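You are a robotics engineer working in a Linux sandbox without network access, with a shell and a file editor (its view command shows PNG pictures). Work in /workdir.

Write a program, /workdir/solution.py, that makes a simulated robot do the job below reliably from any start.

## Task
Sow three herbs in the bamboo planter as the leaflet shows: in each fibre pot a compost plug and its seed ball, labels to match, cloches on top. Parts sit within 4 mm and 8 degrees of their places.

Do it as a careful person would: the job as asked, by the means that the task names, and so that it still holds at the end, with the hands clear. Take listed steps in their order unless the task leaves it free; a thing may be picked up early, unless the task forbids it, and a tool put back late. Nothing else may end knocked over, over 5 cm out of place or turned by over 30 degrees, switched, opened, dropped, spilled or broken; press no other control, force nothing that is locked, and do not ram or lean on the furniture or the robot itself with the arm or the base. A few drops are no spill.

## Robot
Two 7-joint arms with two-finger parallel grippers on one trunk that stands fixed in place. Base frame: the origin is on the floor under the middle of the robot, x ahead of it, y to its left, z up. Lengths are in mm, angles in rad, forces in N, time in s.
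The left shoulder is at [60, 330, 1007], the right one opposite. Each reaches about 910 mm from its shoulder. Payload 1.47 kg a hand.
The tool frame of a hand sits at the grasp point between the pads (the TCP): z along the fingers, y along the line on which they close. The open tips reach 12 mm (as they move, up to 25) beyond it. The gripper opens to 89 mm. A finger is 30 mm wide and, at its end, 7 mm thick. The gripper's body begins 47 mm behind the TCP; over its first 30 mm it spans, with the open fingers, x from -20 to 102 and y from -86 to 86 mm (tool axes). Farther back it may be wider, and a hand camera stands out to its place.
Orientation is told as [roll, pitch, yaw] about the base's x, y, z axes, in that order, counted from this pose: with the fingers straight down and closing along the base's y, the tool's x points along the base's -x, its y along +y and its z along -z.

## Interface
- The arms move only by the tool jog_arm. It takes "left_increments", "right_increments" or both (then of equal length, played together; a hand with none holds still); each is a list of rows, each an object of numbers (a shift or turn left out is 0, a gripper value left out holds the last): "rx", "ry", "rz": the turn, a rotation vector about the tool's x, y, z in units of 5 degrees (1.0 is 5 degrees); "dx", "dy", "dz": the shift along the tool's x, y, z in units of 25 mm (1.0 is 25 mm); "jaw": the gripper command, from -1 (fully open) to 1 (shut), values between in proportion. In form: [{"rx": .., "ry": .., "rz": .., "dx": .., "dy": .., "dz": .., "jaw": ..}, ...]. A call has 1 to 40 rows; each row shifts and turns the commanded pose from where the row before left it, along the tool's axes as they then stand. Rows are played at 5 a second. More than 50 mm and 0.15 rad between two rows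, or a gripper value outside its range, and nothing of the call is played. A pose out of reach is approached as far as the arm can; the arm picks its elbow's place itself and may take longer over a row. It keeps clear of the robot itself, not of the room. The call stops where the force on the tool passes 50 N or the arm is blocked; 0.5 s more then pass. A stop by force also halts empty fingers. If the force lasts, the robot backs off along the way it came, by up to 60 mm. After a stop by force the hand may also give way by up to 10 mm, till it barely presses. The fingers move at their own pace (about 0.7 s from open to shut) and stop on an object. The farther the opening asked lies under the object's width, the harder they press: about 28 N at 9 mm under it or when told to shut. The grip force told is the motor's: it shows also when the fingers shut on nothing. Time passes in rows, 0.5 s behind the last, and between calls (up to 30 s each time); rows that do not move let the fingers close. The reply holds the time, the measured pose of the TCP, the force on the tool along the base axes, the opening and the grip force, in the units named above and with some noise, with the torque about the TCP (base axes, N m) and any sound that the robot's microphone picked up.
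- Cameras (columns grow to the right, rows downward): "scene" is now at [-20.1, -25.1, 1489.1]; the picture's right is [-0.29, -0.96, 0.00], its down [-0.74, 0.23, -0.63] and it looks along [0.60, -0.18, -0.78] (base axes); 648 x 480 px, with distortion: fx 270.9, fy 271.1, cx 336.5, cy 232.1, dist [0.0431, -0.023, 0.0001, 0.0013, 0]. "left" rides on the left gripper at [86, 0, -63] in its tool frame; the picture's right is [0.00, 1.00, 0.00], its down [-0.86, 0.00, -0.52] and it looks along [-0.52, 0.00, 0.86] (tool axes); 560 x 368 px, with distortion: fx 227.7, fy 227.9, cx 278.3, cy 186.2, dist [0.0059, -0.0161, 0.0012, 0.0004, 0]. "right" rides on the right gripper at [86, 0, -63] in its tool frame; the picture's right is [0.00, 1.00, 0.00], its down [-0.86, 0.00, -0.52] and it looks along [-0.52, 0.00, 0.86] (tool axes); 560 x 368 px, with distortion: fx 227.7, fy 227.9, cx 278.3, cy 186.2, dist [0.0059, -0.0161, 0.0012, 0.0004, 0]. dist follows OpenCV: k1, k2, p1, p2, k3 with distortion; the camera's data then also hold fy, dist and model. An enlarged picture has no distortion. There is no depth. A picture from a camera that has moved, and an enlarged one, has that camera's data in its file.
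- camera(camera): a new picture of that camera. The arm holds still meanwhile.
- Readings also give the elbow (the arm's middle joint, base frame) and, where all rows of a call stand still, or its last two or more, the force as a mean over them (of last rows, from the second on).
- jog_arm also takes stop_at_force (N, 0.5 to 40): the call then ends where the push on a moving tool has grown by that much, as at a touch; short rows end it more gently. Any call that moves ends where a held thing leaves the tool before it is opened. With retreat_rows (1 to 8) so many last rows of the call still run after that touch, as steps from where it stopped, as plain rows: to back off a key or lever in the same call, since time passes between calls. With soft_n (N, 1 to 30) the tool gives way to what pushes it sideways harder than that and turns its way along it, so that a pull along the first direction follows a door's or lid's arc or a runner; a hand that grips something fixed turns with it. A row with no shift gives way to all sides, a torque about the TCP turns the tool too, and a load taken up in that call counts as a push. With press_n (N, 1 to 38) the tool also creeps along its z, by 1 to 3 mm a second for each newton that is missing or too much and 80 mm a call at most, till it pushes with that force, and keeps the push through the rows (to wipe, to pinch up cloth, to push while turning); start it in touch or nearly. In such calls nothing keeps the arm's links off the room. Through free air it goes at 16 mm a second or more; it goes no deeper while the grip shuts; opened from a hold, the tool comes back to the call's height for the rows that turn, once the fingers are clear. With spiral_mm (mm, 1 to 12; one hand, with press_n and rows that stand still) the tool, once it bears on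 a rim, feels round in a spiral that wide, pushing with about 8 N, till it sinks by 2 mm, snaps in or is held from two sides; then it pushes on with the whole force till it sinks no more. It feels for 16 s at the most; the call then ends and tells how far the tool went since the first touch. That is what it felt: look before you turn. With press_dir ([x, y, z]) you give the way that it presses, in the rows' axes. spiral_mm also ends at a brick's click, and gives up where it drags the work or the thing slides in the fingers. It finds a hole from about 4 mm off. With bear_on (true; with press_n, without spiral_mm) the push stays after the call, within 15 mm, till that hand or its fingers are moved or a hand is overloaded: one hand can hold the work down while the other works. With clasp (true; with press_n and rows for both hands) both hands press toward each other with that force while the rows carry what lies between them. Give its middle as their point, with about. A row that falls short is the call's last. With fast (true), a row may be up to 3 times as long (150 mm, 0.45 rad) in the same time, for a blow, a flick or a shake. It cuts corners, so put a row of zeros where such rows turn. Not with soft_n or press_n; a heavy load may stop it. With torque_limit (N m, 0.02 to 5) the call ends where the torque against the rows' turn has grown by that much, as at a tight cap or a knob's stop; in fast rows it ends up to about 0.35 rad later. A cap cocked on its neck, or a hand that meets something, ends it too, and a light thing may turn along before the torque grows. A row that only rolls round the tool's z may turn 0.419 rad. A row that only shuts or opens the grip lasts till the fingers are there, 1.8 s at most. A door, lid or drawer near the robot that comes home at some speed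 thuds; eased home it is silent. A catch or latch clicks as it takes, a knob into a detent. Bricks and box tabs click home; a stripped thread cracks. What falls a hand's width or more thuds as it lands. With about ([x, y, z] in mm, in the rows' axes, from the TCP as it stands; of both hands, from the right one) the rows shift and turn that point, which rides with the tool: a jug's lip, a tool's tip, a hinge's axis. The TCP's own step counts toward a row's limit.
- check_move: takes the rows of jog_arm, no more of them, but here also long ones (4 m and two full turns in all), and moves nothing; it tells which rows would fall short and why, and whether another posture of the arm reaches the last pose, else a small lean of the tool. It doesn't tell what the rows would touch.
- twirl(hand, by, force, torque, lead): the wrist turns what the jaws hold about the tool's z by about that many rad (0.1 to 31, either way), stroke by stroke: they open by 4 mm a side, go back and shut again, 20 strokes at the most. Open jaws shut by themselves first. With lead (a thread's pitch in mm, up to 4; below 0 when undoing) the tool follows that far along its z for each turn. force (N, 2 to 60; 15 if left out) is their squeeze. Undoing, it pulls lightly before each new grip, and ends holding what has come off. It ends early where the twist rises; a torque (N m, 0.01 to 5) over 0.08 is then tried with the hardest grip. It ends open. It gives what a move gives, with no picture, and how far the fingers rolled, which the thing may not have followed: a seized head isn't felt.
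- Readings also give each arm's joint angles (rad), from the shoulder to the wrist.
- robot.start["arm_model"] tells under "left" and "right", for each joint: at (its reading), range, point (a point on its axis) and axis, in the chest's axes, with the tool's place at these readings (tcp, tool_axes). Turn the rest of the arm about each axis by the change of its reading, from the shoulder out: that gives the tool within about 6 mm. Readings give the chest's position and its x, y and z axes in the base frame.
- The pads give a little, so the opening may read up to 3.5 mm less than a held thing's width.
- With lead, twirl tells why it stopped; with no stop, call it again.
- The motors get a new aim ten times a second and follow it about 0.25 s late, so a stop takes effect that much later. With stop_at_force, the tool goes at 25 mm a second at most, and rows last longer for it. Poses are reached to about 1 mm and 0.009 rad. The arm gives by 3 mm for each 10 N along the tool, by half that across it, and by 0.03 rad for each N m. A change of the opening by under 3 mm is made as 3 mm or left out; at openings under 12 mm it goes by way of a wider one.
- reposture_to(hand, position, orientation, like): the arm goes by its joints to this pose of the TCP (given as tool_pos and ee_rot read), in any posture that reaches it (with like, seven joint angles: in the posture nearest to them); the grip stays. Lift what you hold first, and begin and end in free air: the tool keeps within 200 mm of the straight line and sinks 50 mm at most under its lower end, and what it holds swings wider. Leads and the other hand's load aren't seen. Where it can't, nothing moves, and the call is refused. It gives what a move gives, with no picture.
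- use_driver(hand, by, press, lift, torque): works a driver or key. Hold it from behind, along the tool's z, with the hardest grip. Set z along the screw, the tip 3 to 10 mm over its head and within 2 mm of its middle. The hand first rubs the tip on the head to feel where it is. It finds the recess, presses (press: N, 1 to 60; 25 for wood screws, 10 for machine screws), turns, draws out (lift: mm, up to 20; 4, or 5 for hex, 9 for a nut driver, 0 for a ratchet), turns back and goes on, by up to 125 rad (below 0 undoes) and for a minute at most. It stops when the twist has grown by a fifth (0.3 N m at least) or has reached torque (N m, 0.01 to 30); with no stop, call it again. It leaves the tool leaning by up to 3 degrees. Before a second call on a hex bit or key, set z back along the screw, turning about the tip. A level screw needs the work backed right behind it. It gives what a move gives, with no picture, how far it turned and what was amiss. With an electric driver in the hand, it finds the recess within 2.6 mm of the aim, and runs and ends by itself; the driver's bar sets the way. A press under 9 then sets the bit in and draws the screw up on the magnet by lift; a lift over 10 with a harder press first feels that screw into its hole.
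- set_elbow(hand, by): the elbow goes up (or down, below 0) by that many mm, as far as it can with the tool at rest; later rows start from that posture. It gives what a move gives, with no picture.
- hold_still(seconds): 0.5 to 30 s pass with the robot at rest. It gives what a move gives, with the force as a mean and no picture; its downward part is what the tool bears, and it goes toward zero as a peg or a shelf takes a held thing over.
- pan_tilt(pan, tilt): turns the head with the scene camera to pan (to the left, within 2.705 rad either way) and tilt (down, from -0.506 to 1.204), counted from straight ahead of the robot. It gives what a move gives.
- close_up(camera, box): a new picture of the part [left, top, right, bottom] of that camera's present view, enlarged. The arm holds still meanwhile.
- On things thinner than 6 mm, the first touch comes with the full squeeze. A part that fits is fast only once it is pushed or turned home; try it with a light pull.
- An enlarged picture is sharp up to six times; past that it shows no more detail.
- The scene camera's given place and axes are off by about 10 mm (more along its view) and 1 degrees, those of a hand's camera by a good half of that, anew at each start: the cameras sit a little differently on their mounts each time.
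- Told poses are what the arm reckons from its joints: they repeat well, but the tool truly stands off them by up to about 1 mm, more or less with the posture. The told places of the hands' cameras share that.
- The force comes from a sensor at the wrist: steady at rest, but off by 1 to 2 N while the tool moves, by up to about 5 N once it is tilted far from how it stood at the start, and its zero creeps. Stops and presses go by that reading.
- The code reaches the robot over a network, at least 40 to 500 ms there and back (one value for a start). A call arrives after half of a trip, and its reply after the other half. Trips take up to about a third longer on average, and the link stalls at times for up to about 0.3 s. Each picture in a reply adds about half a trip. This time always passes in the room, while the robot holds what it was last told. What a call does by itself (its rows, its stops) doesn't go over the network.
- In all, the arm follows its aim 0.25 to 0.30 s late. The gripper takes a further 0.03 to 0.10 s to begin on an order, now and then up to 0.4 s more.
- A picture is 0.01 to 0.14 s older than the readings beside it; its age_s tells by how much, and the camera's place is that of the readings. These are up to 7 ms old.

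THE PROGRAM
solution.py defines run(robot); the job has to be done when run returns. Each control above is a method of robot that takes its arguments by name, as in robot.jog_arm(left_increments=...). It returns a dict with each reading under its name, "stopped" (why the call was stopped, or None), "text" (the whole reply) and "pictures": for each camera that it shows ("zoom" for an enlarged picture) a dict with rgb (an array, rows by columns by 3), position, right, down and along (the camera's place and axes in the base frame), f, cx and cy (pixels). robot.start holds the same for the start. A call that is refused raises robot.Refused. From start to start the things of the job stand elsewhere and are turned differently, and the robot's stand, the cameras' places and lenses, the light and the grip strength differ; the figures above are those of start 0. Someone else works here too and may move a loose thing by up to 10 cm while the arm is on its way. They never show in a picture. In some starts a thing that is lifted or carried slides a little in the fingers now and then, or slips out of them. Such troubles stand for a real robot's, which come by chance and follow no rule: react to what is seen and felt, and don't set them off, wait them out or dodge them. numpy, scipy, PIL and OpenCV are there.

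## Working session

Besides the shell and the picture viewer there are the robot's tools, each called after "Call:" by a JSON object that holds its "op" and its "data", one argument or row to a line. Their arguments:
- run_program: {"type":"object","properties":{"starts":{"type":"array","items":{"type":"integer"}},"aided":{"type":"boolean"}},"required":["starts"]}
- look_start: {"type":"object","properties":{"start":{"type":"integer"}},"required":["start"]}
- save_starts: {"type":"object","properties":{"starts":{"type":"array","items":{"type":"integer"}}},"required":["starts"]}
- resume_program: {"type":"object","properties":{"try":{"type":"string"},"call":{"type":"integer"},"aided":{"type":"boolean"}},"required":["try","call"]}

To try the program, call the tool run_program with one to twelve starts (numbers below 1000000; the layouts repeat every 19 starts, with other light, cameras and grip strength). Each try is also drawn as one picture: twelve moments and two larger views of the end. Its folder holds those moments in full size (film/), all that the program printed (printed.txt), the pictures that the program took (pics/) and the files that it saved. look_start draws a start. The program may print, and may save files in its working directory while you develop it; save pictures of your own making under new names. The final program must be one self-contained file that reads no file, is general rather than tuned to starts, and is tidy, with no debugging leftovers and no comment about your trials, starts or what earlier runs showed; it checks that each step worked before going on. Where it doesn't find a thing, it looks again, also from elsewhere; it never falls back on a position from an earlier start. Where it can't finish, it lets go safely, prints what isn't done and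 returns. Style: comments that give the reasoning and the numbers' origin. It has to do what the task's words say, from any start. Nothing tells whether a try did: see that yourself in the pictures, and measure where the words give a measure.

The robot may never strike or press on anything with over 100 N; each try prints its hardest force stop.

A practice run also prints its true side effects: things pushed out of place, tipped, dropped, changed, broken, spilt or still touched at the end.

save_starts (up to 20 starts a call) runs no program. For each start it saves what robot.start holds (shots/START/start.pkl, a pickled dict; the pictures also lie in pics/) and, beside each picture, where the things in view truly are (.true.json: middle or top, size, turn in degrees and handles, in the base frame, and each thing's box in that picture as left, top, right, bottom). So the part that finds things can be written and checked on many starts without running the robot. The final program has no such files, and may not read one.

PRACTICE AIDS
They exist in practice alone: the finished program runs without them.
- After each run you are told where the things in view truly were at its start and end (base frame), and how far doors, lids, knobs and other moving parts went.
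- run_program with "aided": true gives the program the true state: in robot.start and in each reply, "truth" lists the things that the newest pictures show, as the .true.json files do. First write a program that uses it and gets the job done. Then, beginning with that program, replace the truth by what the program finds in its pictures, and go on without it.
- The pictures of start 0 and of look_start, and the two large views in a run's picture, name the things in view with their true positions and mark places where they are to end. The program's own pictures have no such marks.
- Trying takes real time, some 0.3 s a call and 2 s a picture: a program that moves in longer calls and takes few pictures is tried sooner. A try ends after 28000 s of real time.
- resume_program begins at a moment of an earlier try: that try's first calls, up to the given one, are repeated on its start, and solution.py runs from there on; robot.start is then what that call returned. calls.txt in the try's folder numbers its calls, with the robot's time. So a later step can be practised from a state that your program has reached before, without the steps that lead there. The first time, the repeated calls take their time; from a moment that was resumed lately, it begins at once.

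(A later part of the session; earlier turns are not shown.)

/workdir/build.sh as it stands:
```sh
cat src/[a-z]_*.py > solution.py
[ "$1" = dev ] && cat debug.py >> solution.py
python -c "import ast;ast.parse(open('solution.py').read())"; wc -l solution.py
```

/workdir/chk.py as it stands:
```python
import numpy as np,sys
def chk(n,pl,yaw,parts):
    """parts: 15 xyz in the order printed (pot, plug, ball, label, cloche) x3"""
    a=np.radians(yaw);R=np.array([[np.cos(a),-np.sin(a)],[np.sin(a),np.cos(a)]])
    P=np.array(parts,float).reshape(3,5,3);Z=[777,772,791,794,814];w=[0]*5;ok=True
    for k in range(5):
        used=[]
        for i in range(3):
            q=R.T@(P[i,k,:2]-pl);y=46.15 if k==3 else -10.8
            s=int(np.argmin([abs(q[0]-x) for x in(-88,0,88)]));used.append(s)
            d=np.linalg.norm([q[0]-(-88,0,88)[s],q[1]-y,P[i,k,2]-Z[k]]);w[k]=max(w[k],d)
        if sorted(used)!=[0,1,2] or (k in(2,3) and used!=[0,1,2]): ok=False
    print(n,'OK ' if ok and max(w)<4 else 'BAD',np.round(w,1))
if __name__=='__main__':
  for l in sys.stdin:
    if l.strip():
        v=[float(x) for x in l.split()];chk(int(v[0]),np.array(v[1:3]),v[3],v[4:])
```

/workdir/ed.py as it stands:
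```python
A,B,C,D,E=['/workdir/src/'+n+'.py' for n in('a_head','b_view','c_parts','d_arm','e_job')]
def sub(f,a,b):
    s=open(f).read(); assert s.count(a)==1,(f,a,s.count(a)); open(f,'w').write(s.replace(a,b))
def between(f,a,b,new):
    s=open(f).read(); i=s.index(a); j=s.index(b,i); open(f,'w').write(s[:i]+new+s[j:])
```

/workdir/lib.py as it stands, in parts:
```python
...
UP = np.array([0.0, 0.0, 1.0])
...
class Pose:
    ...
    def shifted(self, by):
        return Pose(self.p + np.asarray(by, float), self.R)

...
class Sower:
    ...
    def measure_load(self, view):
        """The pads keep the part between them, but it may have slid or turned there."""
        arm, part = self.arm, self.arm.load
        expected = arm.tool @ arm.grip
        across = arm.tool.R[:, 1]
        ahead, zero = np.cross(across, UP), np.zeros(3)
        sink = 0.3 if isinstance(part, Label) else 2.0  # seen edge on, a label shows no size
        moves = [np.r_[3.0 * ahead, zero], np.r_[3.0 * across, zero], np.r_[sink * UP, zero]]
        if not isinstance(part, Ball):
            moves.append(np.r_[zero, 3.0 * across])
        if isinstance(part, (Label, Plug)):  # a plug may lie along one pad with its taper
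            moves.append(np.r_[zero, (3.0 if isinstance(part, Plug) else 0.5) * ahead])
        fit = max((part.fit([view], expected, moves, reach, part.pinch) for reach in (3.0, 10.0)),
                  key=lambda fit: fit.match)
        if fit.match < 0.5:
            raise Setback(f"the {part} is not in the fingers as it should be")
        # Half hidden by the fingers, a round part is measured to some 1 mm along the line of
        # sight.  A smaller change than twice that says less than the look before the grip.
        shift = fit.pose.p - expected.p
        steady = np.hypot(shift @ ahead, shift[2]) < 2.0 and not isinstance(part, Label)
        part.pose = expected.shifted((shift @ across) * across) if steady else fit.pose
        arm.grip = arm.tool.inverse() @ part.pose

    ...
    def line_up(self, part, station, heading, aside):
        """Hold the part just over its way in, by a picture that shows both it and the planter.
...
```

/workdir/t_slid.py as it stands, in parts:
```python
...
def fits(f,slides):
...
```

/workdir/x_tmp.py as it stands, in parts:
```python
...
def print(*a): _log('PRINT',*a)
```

View /workdir/m0.png

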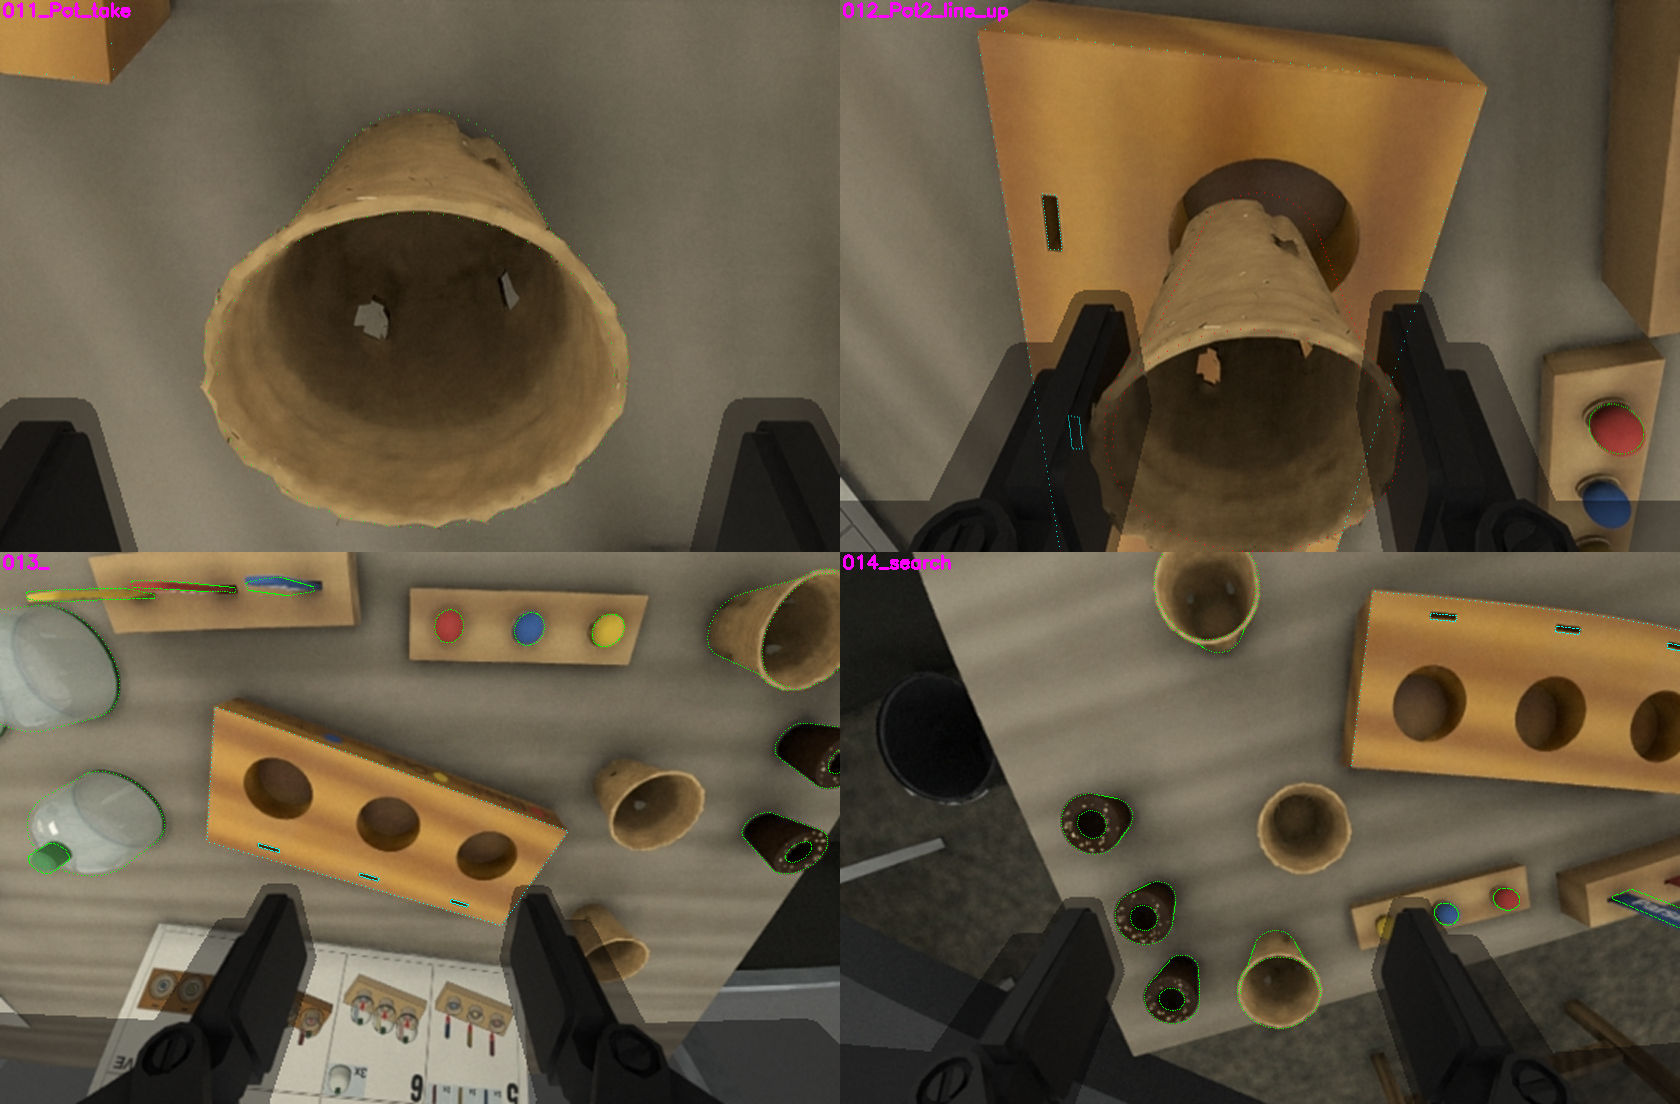

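```bash
cd /workdir && python - <<'E'
from ed import *
sub(E,'''        fit = max((part.fit([view], expected, moves, reach, part.pinch) for reach in (3.0, 10.0)),
                  key=lambda fit: fit.match)
        if fit.match < 0.5:
''','''        fit, slid = (max((part.fit([view], start, moves, reach, part.pinch)
                          for reach in (3.0, 10.0)), key=lambda fit: fit.match)
                     for start in (expected, expected.shifted(-8.0 * UP)))
        # Lower and farther off looks much the same, so a long slide has to match clearly better.
        if slid.match > fit.match + 0.25:
            fit = slid
        if fit.match < 0.5:
''')
E
sh build.sh && md5sum solution.py && cat src/[a-z]_*.py > lib.py && cat > t_slid2.py <<'E'
from t_slid import *
import random
fs=sorted(glob.glob('runs/0[456]*/*line_up.pkl')); random.Random(int(sys.argv[1])).shuffle(fs)
t=time.time(); n=0; worst={}
for f in fs:
    if time.time()-t>420: break
    r=fits(f,(0,8))
    if not r: continue
    n+=1; g=r[2][1][1]-r[2][0][1]; k=r[0].split()[-1]
    if g>0.1: print(f,r,flush=True)
    else: worst[k]=max(worst.get(k,-1),round(g,2))
print(n,worst)
E
(OMP_NUM_THREADS=1 python t_slid2.py 1 > s1.txt 2>&1 &); OMP_NUM_THREADS=1 python t_slid2.py 2 > s2.txt 2>&1; sleep 5; cut -c1-260 s1.txt s2.txt
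```

```text
1859 solution.py
054980d0fa79647241087e01f5cde3e8  solution.py
runs/069_start13/017_Cloche1_line_up.pkl ('cloche', [0.3, 0.6, 8.7], [(0, 0.49, [0.8, -0.5, -2.0], [2.7, -1.5, 6.7]), (8, 0.92, [-0.1, 0.1, -9.7], [0.5, 0.4, -1.0])])
runs/069_start6/015_Cloche0_line_up.pkl ('cloche', [-0.0, 0.4, -0.3], [(0, 0.84, [-0.0, 0.2, 0.6], [-0.1, 0.6, 0.3]), (8, 0.97, [0.0, -0.4, -7.0], [-0.9, 0.5, -7.3])])
runs/040_start59/068_Cloche2_line_up.pkl ('cloche', None, [(0, 0.81, [0.3, -1.0, 0.3], None), (8, 0.99, [0.1, -0.8, -6.9], None)])
runs/048_start2/026_Cloche2_line_up.pkl ('cloche', [-0.6, -0.2, -1.4], [(0, 0.85, [0.0, 0.5, 0.1], [-0.5, 0.2, -1.3]), (8, 1.0, [-0.2, -0.0, -7.4], [-1.3, 0.3, -8.8])])
runs/048_start1/021_Cloche1_line_up.pkl ('cloche', [-1.5, 1.4, -1.9], [(0, 0.89, [0.4, -1.3, -1.0], [-1.3, 0.4, -2.9]), (8, 1.0, [-0.1, -0.1, -6.8], [-1.8, 1.6, -8.8])])
882 {'label': 0.06, 'cloche': 0.09, 'ball': -0.16, 'plug': 0.02, 'pot': 0.07}
runs/048_start2/026_Cloche2_line_up.pkl ('cloche', [-0.6, -0.2, -1.4], [(0, 0.85, [0.0, 0.5, 0.1], [-0.5, 0.2, -1.3]), (8, 1.0, [-0.2, -0.0, -7.4], [-1.3, 0.3, -8.8])])
runs/069_start6/015_Cloche0_line_up.pkl ('cloche', [-0.0, 0.4, -0.3], [(0, 0.84, [-0.0, 0.2, 0.6], [-0.1, 0.6, 0.3]), (8, 0.97, [0.0, -0.4, -7.0], [-0.9, 0.5, -7.3])])
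runs/040_start59/068_Cloche2_line_up.pkl ('cloche', None, [(0, 0.81, [0.3, -1.0, 0.3], None), (8, 0.99, [0.1, -0.8, -6.9], None)])
runs/069_start13/017_Cloche1_line_up.pkl ('cloche', [0.3, 0.6, 8.7], [(0, 0.49, [0.8, -0.5, -2.0], [2.7, -1.5, 6.7]), (8, 0.92, [-0.1, 0.1, -9.7], [0.5, 0.4, -1.0])])
runs/048_start1/021_Cloche1_line_up.pkl ('cloche', [-1.5, 1.4, -1.9], [(0, 0.89, [0.4, -1.3, -1.0], [-1.3, 0.4, -2.9]), (8, 1.0, [-0.1, -0.1, -6.8], [-1.8, 1.6, -8.8])])
882 {'label': 0.06, 'ball': -0.16, 'plug': 0.02, 'pot': 0.07, 'cloche': 0.09}
```

```bash
cd /workdir && python - <<'E'
from ed import *
sub(E,"if slid.match > fit.match + 0.25:","if slid.match > fit.match + 0.3:")
E
sh build.sh && md5sum solution.py && mkdir -p src_v9 && cp src/*.py src_v9/ && cp solution.py final_v9.py && awk 'length>100' solution.py | wc -l; diff final_v8.py solution.py
```

```text
1859 solution.py
88154970dfb1a7936704cc9f1f60d63a  solution.py
0
1638,1639c1638,1643
<         fit = max((part.fit([view], expected, moves, reach, part.pinch) for reach in (3.0, 10.0)),
<                   key=lambda fit: fit.match)
---
>         fit, slid = (max((part.fit([view], start, moves, reach, part.pinch)
>                           for reach in (3.0, 10.0)), key=lambda fit: fit.match)
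>                      for start in (expected, expected.shifted(-8.0 * UP)))
>         # Lower and farther off looks much the same, so a long slide has to match clearly better.
>         if slid.match > fit.match + 0.3:
>             fit = slid
```

Call:
{"op": "run_program", "data": {
  "starts": [136,137,138,139,140,141,142,143,144,145,146,147]
}}

```text
start 136: the program ran to its end; ended at 494 s after 281 calls; force stops 0; side effects: none; picture: runs/070_start136/film.png
truly, at the start (base frame, mm): bamboo planter middle [659.0, -210.0, 757.0], turned -38.0 degrees; fibre pot middle [410.0, -175.0, 769.0], turned -47.0 degrees; compost plug middle [315.0, -103.0, 761.0], turned -37.0 degrees; red seed ball middle [547.0, -286.0, 761.0], turned -28.0 degrees; red basil label middle [650.0, -374.0, 794.0], turned -42.0 degrees; clear cloche middle [742.0, -470.0, 780.0], turned -43.0 degrees; fibre pot middle [481.0, -94.0, 769.0], turned -35.0 degrees; compost plug middle [379.0, -71.0, 761.0], turned -55.0 degrees; yellow seed ball middle [459.0, -239.0, 761.0], turned -28.0 degrees; yellow dill label middle [687.0, -407.0, 794.0], turned -42.0 degrees; clear cloche middle [803.0, -366.0, 780.0], turned -19.0 degrees; fibre pot middle [565.0, 23.0, 769.0], turned -71.0 degrees; compost plug middle [448.0, 67.0, 761.0], turned -58.0 degrees; blue seed ball middle [503.0, -263.0, 761.0], turned -28.0 degrees; blue parsley label middle [613.0, -340.0, 794.0], turned -42.0 degrees; clear cloche middle [895.0, -510.0, 780.0], turned -22.0 degrees
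truly, at the end (base frame, mm): bamboo planter middle [659.0, -210.0, 757.0], turned -38.0 degrees; fibre pot middle [582.0, -165.0, 777.0], turned -49.0 degrees; compost plug middle [582.0, -165.0, 772.0], turned -35.0 degrees; red seed ball middle [582.0, -164.0, 791.0], turned 2.0 degrees; red basil label middle [618.0, -120.0, 794.0], turned -38.0 degrees; clear cloche middle [651.0, -219.0, 814.0], turned -43.0 degrees; fibre pot middle [721.0, -274.0, 777.0], turned -34.0 degrees; compost plug middle [721.0, -274.0, 772.0], turned -88.0 degrees; yellow seed ball middle [652.0, -219.0, 791.0], turned -28.0 degrees; yellow dill label middle [687.0, -175.0, 794.0], turned -38.0 degrees; clear cloche middle [583.0, -164.0, 814.0], turned -50.0 degrees; fibre pot middle [652.0, -218.0, 777.0], turned -71.0 degrees; compost plug middle [652.0, -219.0, 772.0], turned -61.0 degrees; blue seed ball middle [722.0, -273.0, 791.0], turned -28.0 degrees; blue parsley label middle [758.0, -227.0, 794.0], turned -38.0 degrees; clear cloche middle [721.0, -274.0, 814.0], turned -36.0 degrees
Station 2: the fibre pot is not where it was.

start 137: the program ran to its end; ended at 457 s after 274 calls; force stops 0; side effects: none; picture: runs/070_start137/film.png
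truly, at the start (base frame, mm): bamboo planter middle [662.0, -196.0, 757.0], turned -45.0 degrees; fibre pot middle [392.0, -155.0, 769.0], turned -44.0 degrees; compost plug middle [321.0, -102.0, 761.0], turned -60.0 degrees; red seed ball middle [542.0, -341.0, 761.0], turned -47.0 degrees; red basil label middle [646.0, -406.0, 794.0], turned -64.0 degrees; clear cloche middle [766.0, -523.0, 780.0], turned -59.0 degrees; fibre pot middle [452.0, -85.0, 769.0], turned -40.0 degrees; compost plug middle [369.0, -44.0, 761.0], turned -66.0 degrees; yellow seed ball middle [474.0, -268.0, 761.0], turned -47.0 degrees; yellow dill label middle [668.0, -451.0, 794.0], turned -64.0 degrees; clear cloche middle [822.0, -352.0, 780.0], turned -57.0 degrees; fibre pot middle [558.0, 35.0, 769.0], turned -52.0 degrees; compost plug middle [464.0, 52.0, 761.0], turned -30.0 degrees; blue seed ball middle [508.0, -304.0, 761.0], turned -47.0 degrees; blue parsley label middle [624.0, -361.0, 794.0], turned -64.0 degrees; clear cloche middle [855.0, -473.0, 780.0], turned -42.0 degrees
truly, at the end (base frame, mm): bamboo planter middle [662.0, -196.0, 757.0], turned -45.0 degrees; fibre pot middle [591.0, -143.0, 777.0], turned -43.0 degrees; compost plug middle [592.0, -143.0, 772.0], turned -60.0 degrees; red seed ball middle [591.0, -143.0, 791.0], turned -47.0 degrees; red basil label middle [633.0, -101.0, 794.0], turned -45.0 degrees; clear cloche middle [716.0, -265.0, 814.0], turned -59.0 degrees; fibre pot middle [718.0, -266.0, 777.0], turned -10.0 degrees; compost plug middle [655.0, -206.0, 772.0], turned -58.0 degrees; yellow seed ball middle [655.0, -205.0, 791.0], turned -47.0 degrees; yellow dill label middle [694.0, -164.0, 794.0], turned -45.0 degrees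; clear cloche middle [591.0, -141.0, 814.0], turned -87.0 degrees; fibre pot middle [654.0, -205.0, 777.0], turned -52.0 degrees; compost plug middle [717.0, -266.0, 772.0], turned -30.0 degrees; blue seed ball middle [717.0, -266.0, 791.0], turned -47.0 degrees; blue parsley label middle [757.0, -226.0, 794.0], turned -44.0 degrees; clear cloche middle [654.0, -204.0, 814.0], turned -72.0 degrees

start 138: the program ran to its end; ended at 644 s after 334 calls; force stops 0; side effects: none; picture: runs/070_start138/film.png
truly, at the start (base frame, mm): bamboo planter middle [661.0, -236.0, 757.0], turned -56.0 degrees; fibre pot middle [401.0, -163.0, 769.0], turned -74.0 degrees; compost plug middle [332.0, -100.0, 761.0], turned -69.0 degrees; red seed ball middle [523.0, -323.0, 761.0], turned -45.0 degrees; red basil label middle [626.0, -393.0, 794.0], turned -48.0 degrees; clear cloche middle [746.0, -492.0, 780.0], turned -47.0 degrees; fibre pot middle [492.0, -119.0, 769.0], turned -37.0 degrees; compost plug middle [376.0, -37.0, 761.0], turned -45.0 degrees; yellow seed ball middle [452.0, -252.0, 761.0], turned -45.0 degrees; yellow dill label middle [659.0, -430.0, 794.0], turned -48.0 degrees; clear cloche middle [855.0, -355.0, 780.0], turned -39.0 degrees; fibre pot middle [604.0, 12.0, 769.0], turned -55.0 degrees; compost plug middle [519.0, 75.0, 761.0], turned -23.0 degrees; blue seed ball middle [487.0, -287.0, 761.0], turned -45.0 degrees; blue parsley label middle [592.0, -356.0, 794.0], turned -48.0 degrees; clear cloche middle [837.0, -564.0, 780.0], turned -51.0 degrees
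truly, at the end (base frame, mm): bamboo planter middle [661.0, -236.0, 757.0], turned -56.0 degrees; fibre pot middle [602.0, -169.0, 777.0], turned -74.0 degrees; compost plug middle [701.0, -316.0, 772.0], turned -72.0 degrees; red seed ball middle [603.0, -168.0, 791.0], turned -44.0 degrees; red basil label middle [652.0, -137.0, 794.0], turned -56.0 degrees; clear cloche middle [651.0, -241.0, 814.0], turned -47.0 degrees; fibre pot middle [700.0, -316.0, 777.0], turned 145.0 degrees; compost plug middle [652.0, -242.0, 772.0], turned -45.0 degrees; yellow seed ball middle [652.0, -242.0, 791.0], turned -45.0 degrees; yellow dill label middle [699.0, -211.0, 795.0], turned -57.0 degrees; clear cloche middle [602.0, -167.0, 814.0], turned -70.0 degrees; fibre pot middle [653.0, -241.0, 777.0], turned -55.0 degrees; compost plug middle [603.0, -169.0, 772.0], turned -20.0 degrees; blue seed ball middle [701.0, -315.0, 791.0], turned -45.0 degrees; blue parsley label middle [748.0, -284.0, 794.0], turned -56.0 degrees; clear cloche middle [700.0, -315.0, 814.0], turned -81.0 degrees
Station 3: the fibre pot slipped out of the fingers.
Station 2: the yellow label slipped out of the fingers.

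start 139: the program ran to its end; ended at 470 s after 288 calls; force stops 0; side effects: none; picture: runs/070_start139/film.png
truly, at the start (base frame, mm): bamboo planter middle [642.0, -233.0, 757.0], turned -33.0 degrees; fibre pot middle [408.0, -159.0, 769.0], turned -52.0 degrees; compost plug middle [311.0, -74.0, 761.0], turned -54.0 degrees; red seed ball middle [523.0, -292.0, 761.0], turned -43.0 degrees; red basil label middle [611.0, -388.0, 794.0], turned -47.0 degrees; clear cloche middle [761.0, -519.0, 780.0], turned -35.0 degrees; fibre pot middle [469.0, -92.0, 769.0], turned -43.0 degrees; compost plug middle [375.0, -39.0, 761.0], turned -60.0 degrees; yellow seed ball middle [450.0, -224.0, 761.0], turned -43.0 degrees; yellow dill label middle [644.0, -425.0, 794.0], turned -47.0 degrees; clear cloche middle [900.0, -318.0, 780.0], turned -34.0 degrees; fibre pot middle [526.0, -19.0, 769.0], turned -56.0 degrees; compost plug middle [444.0, 28.0, 761.0], turned -14.0 degrees; blue seed ball middle [486.0, -258.0, 761.0], turned -43.0 degrees; blue parsley label middle [577.0, -351.0, 794.0], turned -47.0 degrees; clear cloche middle [893.0, -490.0, 780.0], turned -41.0 degrees
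truly, at the end (base frame, mm): bamboo planter middle [642.0, -233.0, 757.0], turned -33.0 degrees; fibre pot middle [636.0, -242.0, 777.0], turned -51.0 degrees; compost plug middle [562.0, -194.0, 772.0], turned -52.0 degrees; red seed ball middle [563.0, -194.0, 791.0], turned 2.0 degrees; red basil label middle [594.0, -145.0, 794.0], turned -33.0 degrees; clear cloche middle [635.0, -241.0, 814.0], turned -50.0 degrees; fibre pot middle [711.0, -290.0, 777.0], turned -73.0 degrees; compost plug middle [636.0, -242.0, 772.0], turned -60.0 degrees; yellow seed ball middle [637.0, -242.0, 791.0], turned -44.0 degrees; yellow dill label middle [667.0, -195.0, 794.0], turned -33.0 degrees; clear cloche middle [561.0, -195.0, 814.0], turned -48.0 degrees; fibre pot middle [562.0, -194.0, 777.0], turned -56.0 degrees; compost plug middle [710.0, -291.0, 772.0], turned -16.0 degrees; blue seed ball middle [710.0, -290.0, 791.0], turned -73.0 degrees; blue parsley label middle [742.0, -241.0, 794.0], turned -33.0 degrees; clear cloche middle [710.0, -290.0, 814.0], turned -56.0 degrees

start 140: the program ran to its end; ended at 468 s after 273 calls; force stops 0; side effects: none; picture: runs/070_start140/film.png
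truly, at the start (base frame, mm): bamboo planter middle [643.0, -226.0, 757.0], turned -54.0 degrees; fibre pot middle [411.0, -162.0, 769.0], turned -41.0 degrees; compost plug middle [332.0, -113.0, 761.0], turned -20.0 degrees; red seed ball middle [539.0, -293.0, 761.0], turned -43.0 degrees; red basil label middle [605.0, -399.0, 794.0], turned -46.0 degrees; clear cloche middle [742.0, -472.0, 780.0], turned -35.0 degrees; fibre pot middle [481.0, -109.0, 769.0], turned -42.0 degrees; compost plug middle [381.0, -53.0, 761.0], turned -30.0 degrees; yellow seed ball middle [466.0, -225.0, 761.0], turned -43.0 degrees; yellow dill label middle [640.0, -435.0, 794.0], turned -46.0 degrees; clear cloche middle [827.0, -337.0, 780.0], turned -58.0 degrees; fibre pot middle [604.0, 24.0, 769.0], turned -69.0 degrees; compost plug middle [453.0, 44.0, 761.0], turned -31.0 degrees; blue seed ball middle [503.0, -259.0, 761.0], turned -43.0 degrees; blue parsley label middle [570.0, -363.0, 794.0], turned -46.0 degrees; clear cloche middle [863.0, -514.0, 780.0], turned -23.0 degrees
truly, at the end (base frame, mm): bamboo planter middle [644.0, -226.0, 757.0], turned -54.0 degrees; fibre pot middle [635.0, -233.0, 777.0], turned -42.0 degrees; compost plug middle [635.0, -233.0, 772.0], turned -17.0 degrees; red seed ball middle [583.0, -162.0, 791.0], turned -74.0 degrees; red basil label middle [630.0, -128.0, 794.0], turned -54.0 degrees; clear cloche middle [636.0, -232.0, 814.0], turned -50.0 degrees; fibre pot middle [686.0, -304.0, 777.0], turned -103.0 degrees; compost plug middle [688.0, -305.0, 772.0], turned -31.0 degrees; yellow seed ball middle [635.0, -233.0, 791.0], turned -43.0 degrees; yellow dill label middle [682.0, -200.0, 794.0], turned -54.0 degrees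; clear cloche middle [583.0, -162.0, 814.0], turned -103.0 degrees; fibre pot middle [583.0, -161.0, 777.0], turned -69.0 degrees; compost plug middle [583.0, -162.0, 772.0], turned -31.0 degrees; blue seed ball middle [687.0, -304.0, 791.0], turned -43.0 degrees; blue parsley label middle [733.0, -271.0, 794.0], turned -54.0 degrees; clear cloche middle [687.0, -303.0, 814.0], turned -53.0 degrees

start 141: the program ran to its end; ended at 547 s after 277 calls; force stops 0; side effects: none; picture: runs/070_start141/film.png
truly, at the start (base frame, mm): bamboo planter middle [659.0, -216.0, 757.0], turned -43.0 degrees; fibre pot middle [388.0, -172.0, 769.0], turned -46.0 degrees; compost plug middle [347.0, -93.0, 761.0], turned -31.0 degrees; red seed ball middle [552.0, -273.0, 761.0], turned -42.0 degrees; red basil label middle [654.0, -378.0, 794.0], turned -42.0 degrees; clear cloche middle [751.0, -473.0, 780.0], turned -46.0 degrees; fibre pot middle [492.0, -104.0, 769.0], turned -38.0 degrees; compost plug middle [401.0, -52.0, 761.0], turned -40.0 degrees; yellow seed ball middle [478.0, -207.0, 761.0], turned -42.0 degrees; yellow dill label middle [691.0, -411.0, 794.0], turned -42.0 degrees; clear cloche middle [883.0, -345.0, 780.0], turned -69.0 degrees; fibre pot middle [539.0, -25.0, 769.0], turned -60.0 degrees; compost plug middle [466.0, 55.0, 761.0], turned -60.0 degrees; blue seed ball middle [515.0, -240.0, 761.0], turned -42.0 degrees; blue parsley label middle [617.0, -344.0, 794.0], turned -42.0 degrees; clear cloche middle [849.0, -520.0, 780.0], turned -31.0 degrees
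truly, at the end (base frame, mm): bamboo planter middle [659.0, -216.0, 757.0], turned -43.0 degrees; fibre pot middle [588.0, -163.0, 777.0], turned -47.0 degrees; compost plug middle [652.0, -223.0, 772.0], turned -29.0 degrees; red seed ball middle [588.0, -163.0, 791.0], turned -73.0 degrees; red basil label middle [625.0, -123.0, 794.0], turned -43.0 degrees; clear cloche middle [652.0, -224.0, 814.0], turned -46.0 degrees; fibre pot middle [716.0, -285.0, 777.0], turned -23.0 degrees; compost plug middle [716.0, -284.0, 772.0], turned -90.0 degrees; yellow seed ball middle [652.0, -224.0, 791.0], turned -43.0 degrees; yellow dill label middle [689.0, -183.0, 794.0], turned -43.0 degrees; clear cloche middle [587.0, -163.0, 814.0], turned -60.0 degrees; fibre pot middle [653.0, -222.0, 777.0], turned -61.0 degrees; compost plug middle [588.0, -163.0, 772.0], turned -59.0 degrees; blue seed ball middle [717.0, -284.0, 791.0], turned -12.0 degrees; blue parsley label middle [755.0, -243.0, 794.0], turned -43.0 degrees; clear cloche middle [716.0, -283.0, 814.0], turned -57.0 degrees
Station 1: the cloche is not where it was.

start 142: the program ran to its end; ended at 486 s after 277 calls; force stops 0; side effects: none; picture: runs/070_start142/film.png
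truly, at the start (base frame, mm): bamboo planter middle [664.0, -217.0, 757.0], turned -67.0 degrees; fibre pot middle [385.0, -145.0, 769.0], turned -38.0 degrees; compost plug middle [327.0, -76.0, 761.0], turned -36.0 degrees; red seed ball middle [525.0, -286.0, 761.0], turned -47.0 degrees; red basil label middle [604.0, -395.0, 794.0], turned -45.0 degrees; clear cloche middle [733.0, -472.0, 780.0], turned -45.0 degrees; fibre pot middle [498.0, -103.0, 769.0], turned -45.0 degrees; compost plug middle [382.0, -27.0, 761.0], turned -54.0 degrees; yellow seed ball middle [457.0, -213.0, 761.0], turned -47.0 degrees; yellow dill label middle [639.0, -430.0, 794.0], turned -45.0 degrees; clear cloche middle [829.0, -396.0, 780.0], turned -47.0 degrees; fibre pot middle [605.0, 23.0, 769.0], turned -51.0 degrees; compost plug middle [432.0, 36.0, 761.0], turned -54.0 degrees; blue seed ball middle [491.0, -249.0, 761.0], turned -47.0 degrees; blue parsley label middle [569.0, -359.0, 794.0], turned -45.0 degrees; clear cloche middle [817.0, -536.0, 780.0], turned -37.0 degrees
truly, at the end (base frame, mm): bamboo planter middle [664.0, -217.0, 757.0], turned -67.0 degrees; fibre pot middle [619.0, -142.0, 777.0], turned -39.0 degrees; compost plug middle [620.0, -143.0, 772.0], turned -38.0 degrees; red seed ball middle [620.0, -141.0, 791.0], turned -16.0 degrees; red basil label middle [673.0, -118.0, 794.0], turned -67.0 degrees; clear cloche middle [654.0, -221.0, 814.0], turned -46.0 degrees; fibre pot middle [690.0, -302.0, 777.0], turned -45.0 degrees; compost plug middle [688.0, -303.0, 772.0], turned -23.0 degrees; yellow seed ball middle [654.0, -222.0, 791.0], turned -47.0 degrees; yellow dill label middle [706.0, -200.0, 794.0], turned -66.0 degrees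; clear cloche middle [619.0, -141.0, 814.0], turned -107.0 degrees; fibre pot middle [655.0, -223.0, 777.0], turned -50.0 degrees; compost plug middle [654.0, -223.0, 772.0], turned -52.0 degrees; blue seed ball middle [689.0, -303.0, 791.0], turned -47.0 degrees; blue parsley label middle [741.0, -281.0, 794.0], turned -67.0 degrees; clear cloche middle [688.0, -303.0, 814.0], turned -67.0 degrees

start 143: the program ran to its end; ended at 571 s after 310 calls; force stops 0; side effects: none; picture: runs/070_start143/film.png
truly, at the start (base frame, mm): bamboo planter middle [670.0, -227.0, 757.0], turned -50.0 degrees; fibre pot middle [415.0, -174.0, 769.0], turned -55.0 degrees; compost plug middle [300.0, -90.0, 761.0], turned -59.0 degrees; red seed ball middle [547.0, -307.0, 761.0], turned -44.0 degrees; red basil label middle [637.0, -409.0, 794.0], turned -53.0 degrees; clear cloche middle [759.0, -525.0, 780.0], turned -56.0 degrees; fibre pot middle [489.0, -102.0, 769.0], turned -54.0 degrees; compost plug middle [372.0, -40.0, 761.0], turned -29.0 degrees; yellow seed ball middle [475.0, -237.0, 761.0], turned -44.0 degrees; yellow dill label middle [667.0, -449.0, 794.0], turned -53.0 degrees; clear cloche middle [848.0, -341.0, 780.0], turned -53.0 degrees; fibre pot middle [556.0, -9.0, 769.0], turned -28.0 degrees; compost plug middle [461.0, 73.0, 761.0], turned -20.0 degrees; blue seed ball middle [511.0, -272.0, 761.0], turned -44.0 degrees; blue parsley label middle [607.0, -369.0, 794.0], turned -53.0 degrees; clear cloche middle [872.0, -472.0, 780.0], turned -40.0 degrees
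truly, at the end (base frame, mm): bamboo planter middle [671.0, -227.0, 757.0], turned -50.0 degrees; fibre pot middle [606.0, -166.0, 777.0], turned -56.0 degrees; compost plug middle [606.0, -167.0, 772.0], turned -62.0 degrees; red seed ball middle [605.0, -169.0, 791.0], turned -16.0 degrees; red basil label middle [650.0, -130.0, 794.0], turned -50.0 degrees; clear cloche middle [662.0, -234.0, 814.0], turned -56.0 degrees; fibre pot middle [719.0, -301.0, 777.0], turned -54.0 degrees; compost plug middle [720.0, -300.0, 772.0], turned -32.0 degrees; yellow seed ball middle [662.0, -235.0, 791.0], turned -44.0 degrees; yellow dill label middle [706.0, -198.0, 794.0], turned -50.0 degrees; clear cloche middle [604.0, -168.0, 814.0], turned -83.0 degrees; fibre pot middle [662.0, -234.0, 777.0], turned -29.0 degrees; compost plug middle [662.0, -235.0, 772.0], turned -23.0 degrees; blue seed ball middle [719.0, -302.0, 791.0], turned -44.0 degrees; blue parsley label middle [763.0, -265.0, 794.0], turned -50.0 degrees; clear cloche middle [719.0, -302.0, 814.0], turned -55.0 degrees

start 144: the program ran to its end; ended at 590 s after 344 calls; force stops 0; side effects: none; picture: runs/070_start144/film.png
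truly, at the start (base frame, mm): bamboo planter middle [650.0, -212.0, 757.0], turned -49.0 degrees; fibre pot middle [417.0, -152.0, 769.0], turned -44.0 degrees; compost plug middle [360.0, 12.0, 761.0], turned -50.0 degrees; red seed ball middle [550.0, -283.0, 761.0], turned -49.0 degrees; red basil label middle [614.0, -384.0, 794.0], turned -45.0 degrees; clear cloche middle [742.0, -451.0, 780.0], turned -40.0 degrees; fibre pot middle [482.0, -105.0, 769.0], turned -45.0 degrees; compost plug middle [384.0, -65.0, 761.0], turned -51.0 degrees; yellow seed ball middle [484.0, -207.0, 761.0], turned -49.0 degrees; yellow dill label middle [649.0, -419.0, 794.0], turned -45.0 degrees; clear cloche middle [833.0, -375.0, 780.0], turned -32.0 degrees; fibre pot middle [543.0, -30.0, 769.0], turned -50.0 degrees; compost plug middle [451.0, 71.0, 761.0], turned -30.0 degrees; blue seed ball middle [517.0, -245.0, 761.0], turned -49.0 degrees; blue parsley label middle [578.0, -349.0, 794.0], turned -45.0 degrees; clear cloche middle [887.0, -526.0, 780.0], turned -57.0 degrees
truly, at the end (base frame, mm): bamboo planter middle [650.0, -212.0, 757.0], turned -49.0 degrees; fibre pot middle [585.0, -153.0, 777.0], turned -43.0 degrees; compost plug middle [585.0, -153.0, 772.0], turned -147.0 degrees; red seed ball middle [585.0, -152.0, 791.0], turned -64.0 degrees; red basil label middle [629.0, -115.0, 794.0], turned -49.0 degrees; clear cloche middle [586.0, -153.0, 814.0], turned -39.0 degrees; fibre pot middle [700.0, -286.0, 777.0], turned -90.0 degrees; compost plug middle [702.0, -286.0, 772.0], turned -53.0 degrees; yellow seed ball middle [643.0, -221.0, 791.0], turned -49.0 degrees; yellow dill label middle [686.0, -181.0, 794.0], turned -49.0 degrees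; clear cloche middle [641.0, -217.0, 814.0], turned -63.0 degrees; fibre pot middle [642.0, -219.0, 777.0], turned -50.0 degrees; compost plug middle [642.0, -220.0, 772.0], turned -30.0 degrees; blue seed ball middle [701.0, -287.0, 791.0], turned -64.0 degrees; blue parsley label middle [743.0, -249.0, 794.0], turned -49.0 degrees; clear cloche middle [699.0, -286.0, 814.0], turned -83.0 degrees
Station 1: the compost plug slipped out of the fingers.
Station 1: the cloche is not where it was.

start 145: the program ran to its end; ended at 448 s after 266 calls; force stops 0; side effects: none; picture: runs/070_start145/film.png
truly, at the start (base frame, mm): bamboo planter middle [644.0, -249.0, 757.0], turned -41.0 degrees; fibre pot middle [400.0, -137.0, 769.0], turned -49.0 degrees; compost plug middle [295.0, -88.0, 761.0], turned -31.0 degrees; red seed ball middle [525.0, -323.0, 761.0], turned -48.0 degrees; red basil label middle [632.0, -412.0, 794.0], turned -34.0 degrees; clear cloche middle [739.0, -503.0, 780.0], turned -41.0 degrees; fibre pot middle [482.0, -105.0, 769.0], turned -45.0 degrees; compost plug middle [360.0, -45.0, 761.0], turned -33.0 degrees; yellow seed ball middle [459.0, -248.0, 761.0], turned -48.0 degrees; yellow dill label middle [674.0, -440.0, 794.0], turned -34.0 degrees; clear cloche middle [831.0, -384.0, 780.0], turned -44.0 degrees; fibre pot middle [621.0, -14.0, 769.0], turned -32.0 degrees; compost plug middle [457.0, 19.0, 761.0], turned -32.0 degrees; blue seed ball middle [492.0, -285.0, 761.0], turned -48.0 degrees; blue parsley label middle [590.0, -385.0, 794.0], turned -34.0 degrees; clear cloche middle [836.0, -546.0, 780.0], turned -49.0 degrees
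truly, at the end (base frame, mm): bamboo planter middle [644.0, -249.0, 757.0], turned -41.0 degrees; fibre pot middle [571.0, -200.0, 777.0], turned -49.0 degrees; compost plug middle [570.0, -200.0, 772.0], turned -28.0 degrees; red seed ball middle [571.0, -200.0, 791.0], turned -80.0 degrees; red basil label middle [608.0, -157.0, 794.0], turned -41.0 degrees; clear cloche middle [637.0, -256.0, 814.0], turned -41.0 degrees; fibre pot middle [703.0, -314.0, 777.0], turned -60.0 degrees; compost plug middle [636.0, -258.0, 772.0], turned -30.0 degrees; yellow seed ball middle [637.0, -257.0, 791.0], turned -49.0 degrees; yellow dill label middle [674.0, -214.0, 794.0], turned -40.0 degrees; clear cloche middle [570.0, -199.0, 814.0], turned -59.0 degrees; fibre pot middle [637.0, -257.0, 777.0], turned -17.0 degrees; compost plug middle [704.0, -314.0, 772.0], turned -28.0 degrees; blue seed ball middle [703.0, -314.0, 791.0], turned -49.0 degrees; blue parsley label middle [741.0, -272.0, 794.0], turned -41.0 degrees; clear cloche middle [704.0, -313.0, 814.0], turned -63.0 degrees

start 146: the program ran to its end; ended at 589 s after 336 calls; force stops 0; side effects: none; picture: runs/070_start146/film.png
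truly, at the start (base frame, mm): bamboo planter middle [691.0, -211.0, 757.0], turned -46.0 degrees; fibre pot middle [396.0, -176.0, 769.0], turned -44.0 degrees; compost plug middle [342.0, -106.0, 761.0], turned -73.0 degrees; red seed ball middle [553.0, -280.0, 761.0], turned -45.0 degrees; red basil label middle [653.0, -349.0, 794.0], turned -29.0 degrees; clear cloche middle [734.0, -481.0, 780.0], turned -36.0 degrees; fibre pot middle [476.0, -104.0, 769.0], turned -55.0 degrees; compost plug middle [392.0, -47.0, 761.0], turned -49.0 degrees; yellow seed ball middle [482.0, -210.0, 761.0], turned -45.0 degrees; yellow dill label middle [697.0, -373.0, 794.0], turned -29.0 degrees; clear cloche middle [813.0, -389.0, 780.0], turned -62.0 degrees; fibre pot middle [539.0, -27.0, 769.0], turned -69.0 degrees; compost plug middle [415.0, 36.0, 761.0], turned -33.0 degrees; blue seed ball middle [518.0, -245.0, 761.0], turned -45.0 degrees; blue parsley label middle [609.0, -325.0, 794.0], turned -29.0 degrees; clear cloche middle [908.0, -480.0, 780.0], turned -59.0 degrees
truly, at the end (base frame, mm): bamboo planter middle [691.0, -211.0, 757.0], turned -46.0 degrees; fibre pot middle [684.0, -219.0, 777.0], turned -44.0 degrees; compost plug middle [685.0, -218.0, 772.0], turned -67.0 degrees; red seed ball middle [622.0, -156.0, 791.0], turned -14.0 degrees; red basil label middle [664.0, -116.0, 794.0], turned -46.0 degrees; clear cloche middle [683.0, -218.0, 814.0], turned -36.0 degrees; fibre pot middle [743.0, -282.0, 777.0], turned -57.0 degrees; compost plug middle [744.0, -282.0, 772.0], turned -50.0 degrees; yellow seed ball middle [683.0, -218.0, 791.0], turned -44.0 degrees; yellow dill label middle [725.0, -180.0, 794.0], turned -45.0 degrees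; clear cloche middle [621.0, -155.0, 814.0], turned -76.0 degrees; fibre pot middle [622.0, -155.0, 777.0], turned -90.0 degrees; compost plug middle [623.0, -156.0, 772.0], turned -29.0 degrees; blue seed ball middle [746.0, -282.0, 791.0], turned -30.0 degrees; blue parsley label middle [785.0, -243.0, 794.0], turned -46.0 degrees; clear cloche middle [742.0, -282.0, 814.0], turned -83.0 degrees
Station 2: the fibre pot slipped out of the fingers.

start 147: the program ran to its end; ended at 509 s after 297 calls; force stops 0; side effects: none; picture: runs/070_start147/film.png
truly, at the start (base frame, mm): bamboo planter middle [674.0, -219.0, 757.0], turned -29.0 degrees; fibre pot middle [417.0, -172.0, 769.0], turned -26.0 degrees; compost plug middle [321.0, -36.0, 761.0], turned -45.0 degrees; red seed ball middle [542.0, -309.0, 761.0], turned -39.0 degrees; red basil label middle [651.0, -395.0, 794.0], turned -42.0 degrees; clear cloche middle [748.0, -528.0, 780.0], turned -47.0 degrees; fibre pot middle [475.0, -86.0, 769.0], turned -42.0 degrees; compost plug middle [398.0, -57.0, 761.0], turned -59.0 degrees; yellow seed ball middle [464.0, -246.0, 761.0], turned -39.0 degrees; yellow dill label middle [688.0, -428.0, 794.0], turned -42.0 degrees; clear cloche middle [876.0, -348.0, 780.0], turned -37.0 degrees; fibre pot middle [580.0, -15.0, 769.0], turned -23.0 degrees; compost plug middle [440.0, 43.0, 761.0], turned -62.0 degrees; blue seed ball middle [503.0, -278.0, 761.0], turned -39.0 degrees; blue parsley label middle [614.0, -361.0, 794.0], turned -42.0 degrees; clear cloche middle [889.0, -485.0, 780.0], turned -30.0 degrees
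truly, at the end (base frame, mm): bamboo planter middle [674.0, -219.0, 757.0], turned -29.0 degrees; fibre pot middle [593.0, -185.0, 777.0], turned -26.0 degrees; compost plug middle [593.0, -185.0, 772.0], turned -44.0 degrees; red seed ball middle [593.0, -186.0, 791.0], turned -68.0 degrees; red basil label middle [620.0, -136.0, 794.0], turned -29.0 degrees; clear cloche middle [669.0, -228.0, 814.0], turned -47.0 degrees; fibre pot middle [669.0, -228.0, 777.0], turned -43.0 degrees; compost plug middle [746.0, -271.0, 772.0], turned -53.0 degrees; yellow seed ball middle [670.0, -228.0, 791.0], turned -39.0 degrees; yellow dill label middle [697.0, -178.0, 794.0], turned -29.0 degrees; clear cloche middle [591.0, -185.0, 814.0], turned -64.0 degrees; fibre pot middle [746.0, -271.0, 777.0], turned -23.0 degrees; compost plug middle [669.0, -229.0, 772.0], turned -63.0 degrees; blue seed ball middle [746.0, -271.0, 791.0], turned -39.0 degrees; blue parsley label middle [774.0, -222.0, 794.0], turned -29.0 degrees; clear cloche middle [745.0, -271.0, 814.0], turned -31.0 degrees
Station 2: the yellow label slipped out of the fingers.
```

```bash
cd /workdir && python chk.py <<'E'
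136 659 -210 -38 582 -165 777 582 -165 772 582 -164 791 618 -120 794 651 -219 814 721 -274 777 721 -274 772 652 -219 791 687 -175 794 583 -164 814 652 -218 777 652 -219 772 722 -273 791 758 -227 794 721 -274 814
137 662 -196 -45 591 -143 777 592 -143 772 591 -143 791 633 -101 794 716 -265 814 718 -266 777 655 -206 772 655 -205 791 694 -164 794 591 -141 814 654 -205 777 717 -266 772 717 -266 791 757 -226 794 654 -204 814
138 661 -236 -56 602 -169 777 701 -316 772 603 -168 791 652 -137 794 651 -241 814 700 -316 777 652 -242 772 652 -242 791 699 -211 795 602 -167 814 653 -241 777 603 -169 772 701 -315 791 748 -284 794 700 -315 814
139 642 -233 -33 636 -242 777 562 -194 772 563 -194 791 594 -145 794 635 -241 814 711 -290 777 636 -242 772 637 -242 791 667 -195 794 561 -195 814 562 -194 777 710 -291 772 710 -290 791 742 -241 794 710 -290 814
140 644 -226 -54 635 -233 777 635 -233 772 583 -162 791 630 -128 794 636 -232 814 686 -304 777 688 -305 772 635 -233 791 682 -200 794 583 -162 814 583 -161 777 583 -162 772 687 -304 791 733 -271 794 687 -303 814
141 659 -216 -43 588 -163 777 652 -223 772 588 -163 791 625 -123 794 652 -224 814 716 -285 777 716 -284 772 652 -224 791 689 -183 794 587 -163 814 653 -222 777 588 -163 772 717 -284 791 755 -243 794 716 -283 814
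142 664 -217 -67 619 -142 777 620 -143 772 620 -141 791 673 -118 794 654 -221 814 690 -302 777 688 -303 772 654 -222 791 706 -200 794 619 -141 814 655 -223 777 654 -223 772 689 -303 791 741 -281 794 688 -303 814
143 671 -227 -50 606 -166 777 606 -167 772 605 -169 791 650 -130 794 662 -234 814 719 -301 777 720 -300 772 662 -235 791 706 -198 794 604 -168 814 662 -234 777 662 -235 772 719 -302 791 763 -265 794 719 -302 814
144 650 -212 -49 585 -153 777 585 -153 772 585 -152 791 629 -115 794 586 -153 814 700 -286 777 702 -286 772 643 -221 791 686 -181 794 641 -217 814 642 -219 777 642 -220 772 701 -287 791 743 -249 794 699 -286 814
145 644 -249 -41 571 -200 777 570 -200 772 571 -200 791 608 -157 794 637 -256 814 703 -314 777 636 -258 772 637 -257 791 674 -214 794 570 -199 814 637 -257 777 704 -314 772 703 -314 791 741 -272 794 704 -313 814
146 691 -211 -46 684 -219 777 685 -218 772 622 -156 791 664 -116 794 683 -218 814 743 -282 777 744 -282 772 683 -218 791 725 -180 794 621 -155 814 622 -155 777 623 -156 772 746 -282 791 785 -243 794 742 -282 814
147 674 -219 -29 593 -185 777 593 -185 772 593 -186 791 620 -136 794 669 -228 814 669 -228 777 746 -271 772 670 -228 791 697 -178 794 591 -185 814 746 -271 777 669 -229 772 746 -271 791 774 -222 794 745 -271 814
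E
python - <<'E'
import cv2,numpy as np
ims=[]
for s in range(136,148):
    im=cv2.imread(f'/workdir/runs/070_start{s}/film.png')[600:1000,655:1264].copy()
    im=cv2.resize(im,(533,350)); cv2.putText(im,str(s),(5,340),0,1,(0,255,0),2); ims.append(im)
cv2.imwrite('/workdir/m1.png',np.vstack([np.hstack(ims[i:i+3]) for i in range(0,12,3)]))
E
md5sum solution.py runs/070_start147/solution.py
```

```text
136 OK  [1.5 1.5 1.1 1.5 1.5]
137 OK  [2.  2.4 2.  0.9 1.2]
138 OK  [1.6 1.  1.1 2.  2.2]
139 OK  [1.1 1.  0.9 1.6 1.6]
140 OK  [1.1 1.8 1.  1.3 1. ]
141 OK  [2.3 1.1 1.1 1.7 0.9]
142 OK  [2.  2.8 1.  1.1 1. ]
143 OK  [0.7 1.5 2.7 0.8 2.6]
144 OK  [0.9 2.5 2.2 1.9 2.3]
145 OK  [0.9 1.2 0.9 0.6 2. ]
146 OK  [1.4 1.8 1.7 1.3 2.4]
147 OK  [1.4 1.4 1.3 1.  1.1]
88154970dfb1a7936704cc9f1f60d63a  solution.py
88154970dfb1a7936704cc9f1f60d63a  runs/070_start147/solution.py
```

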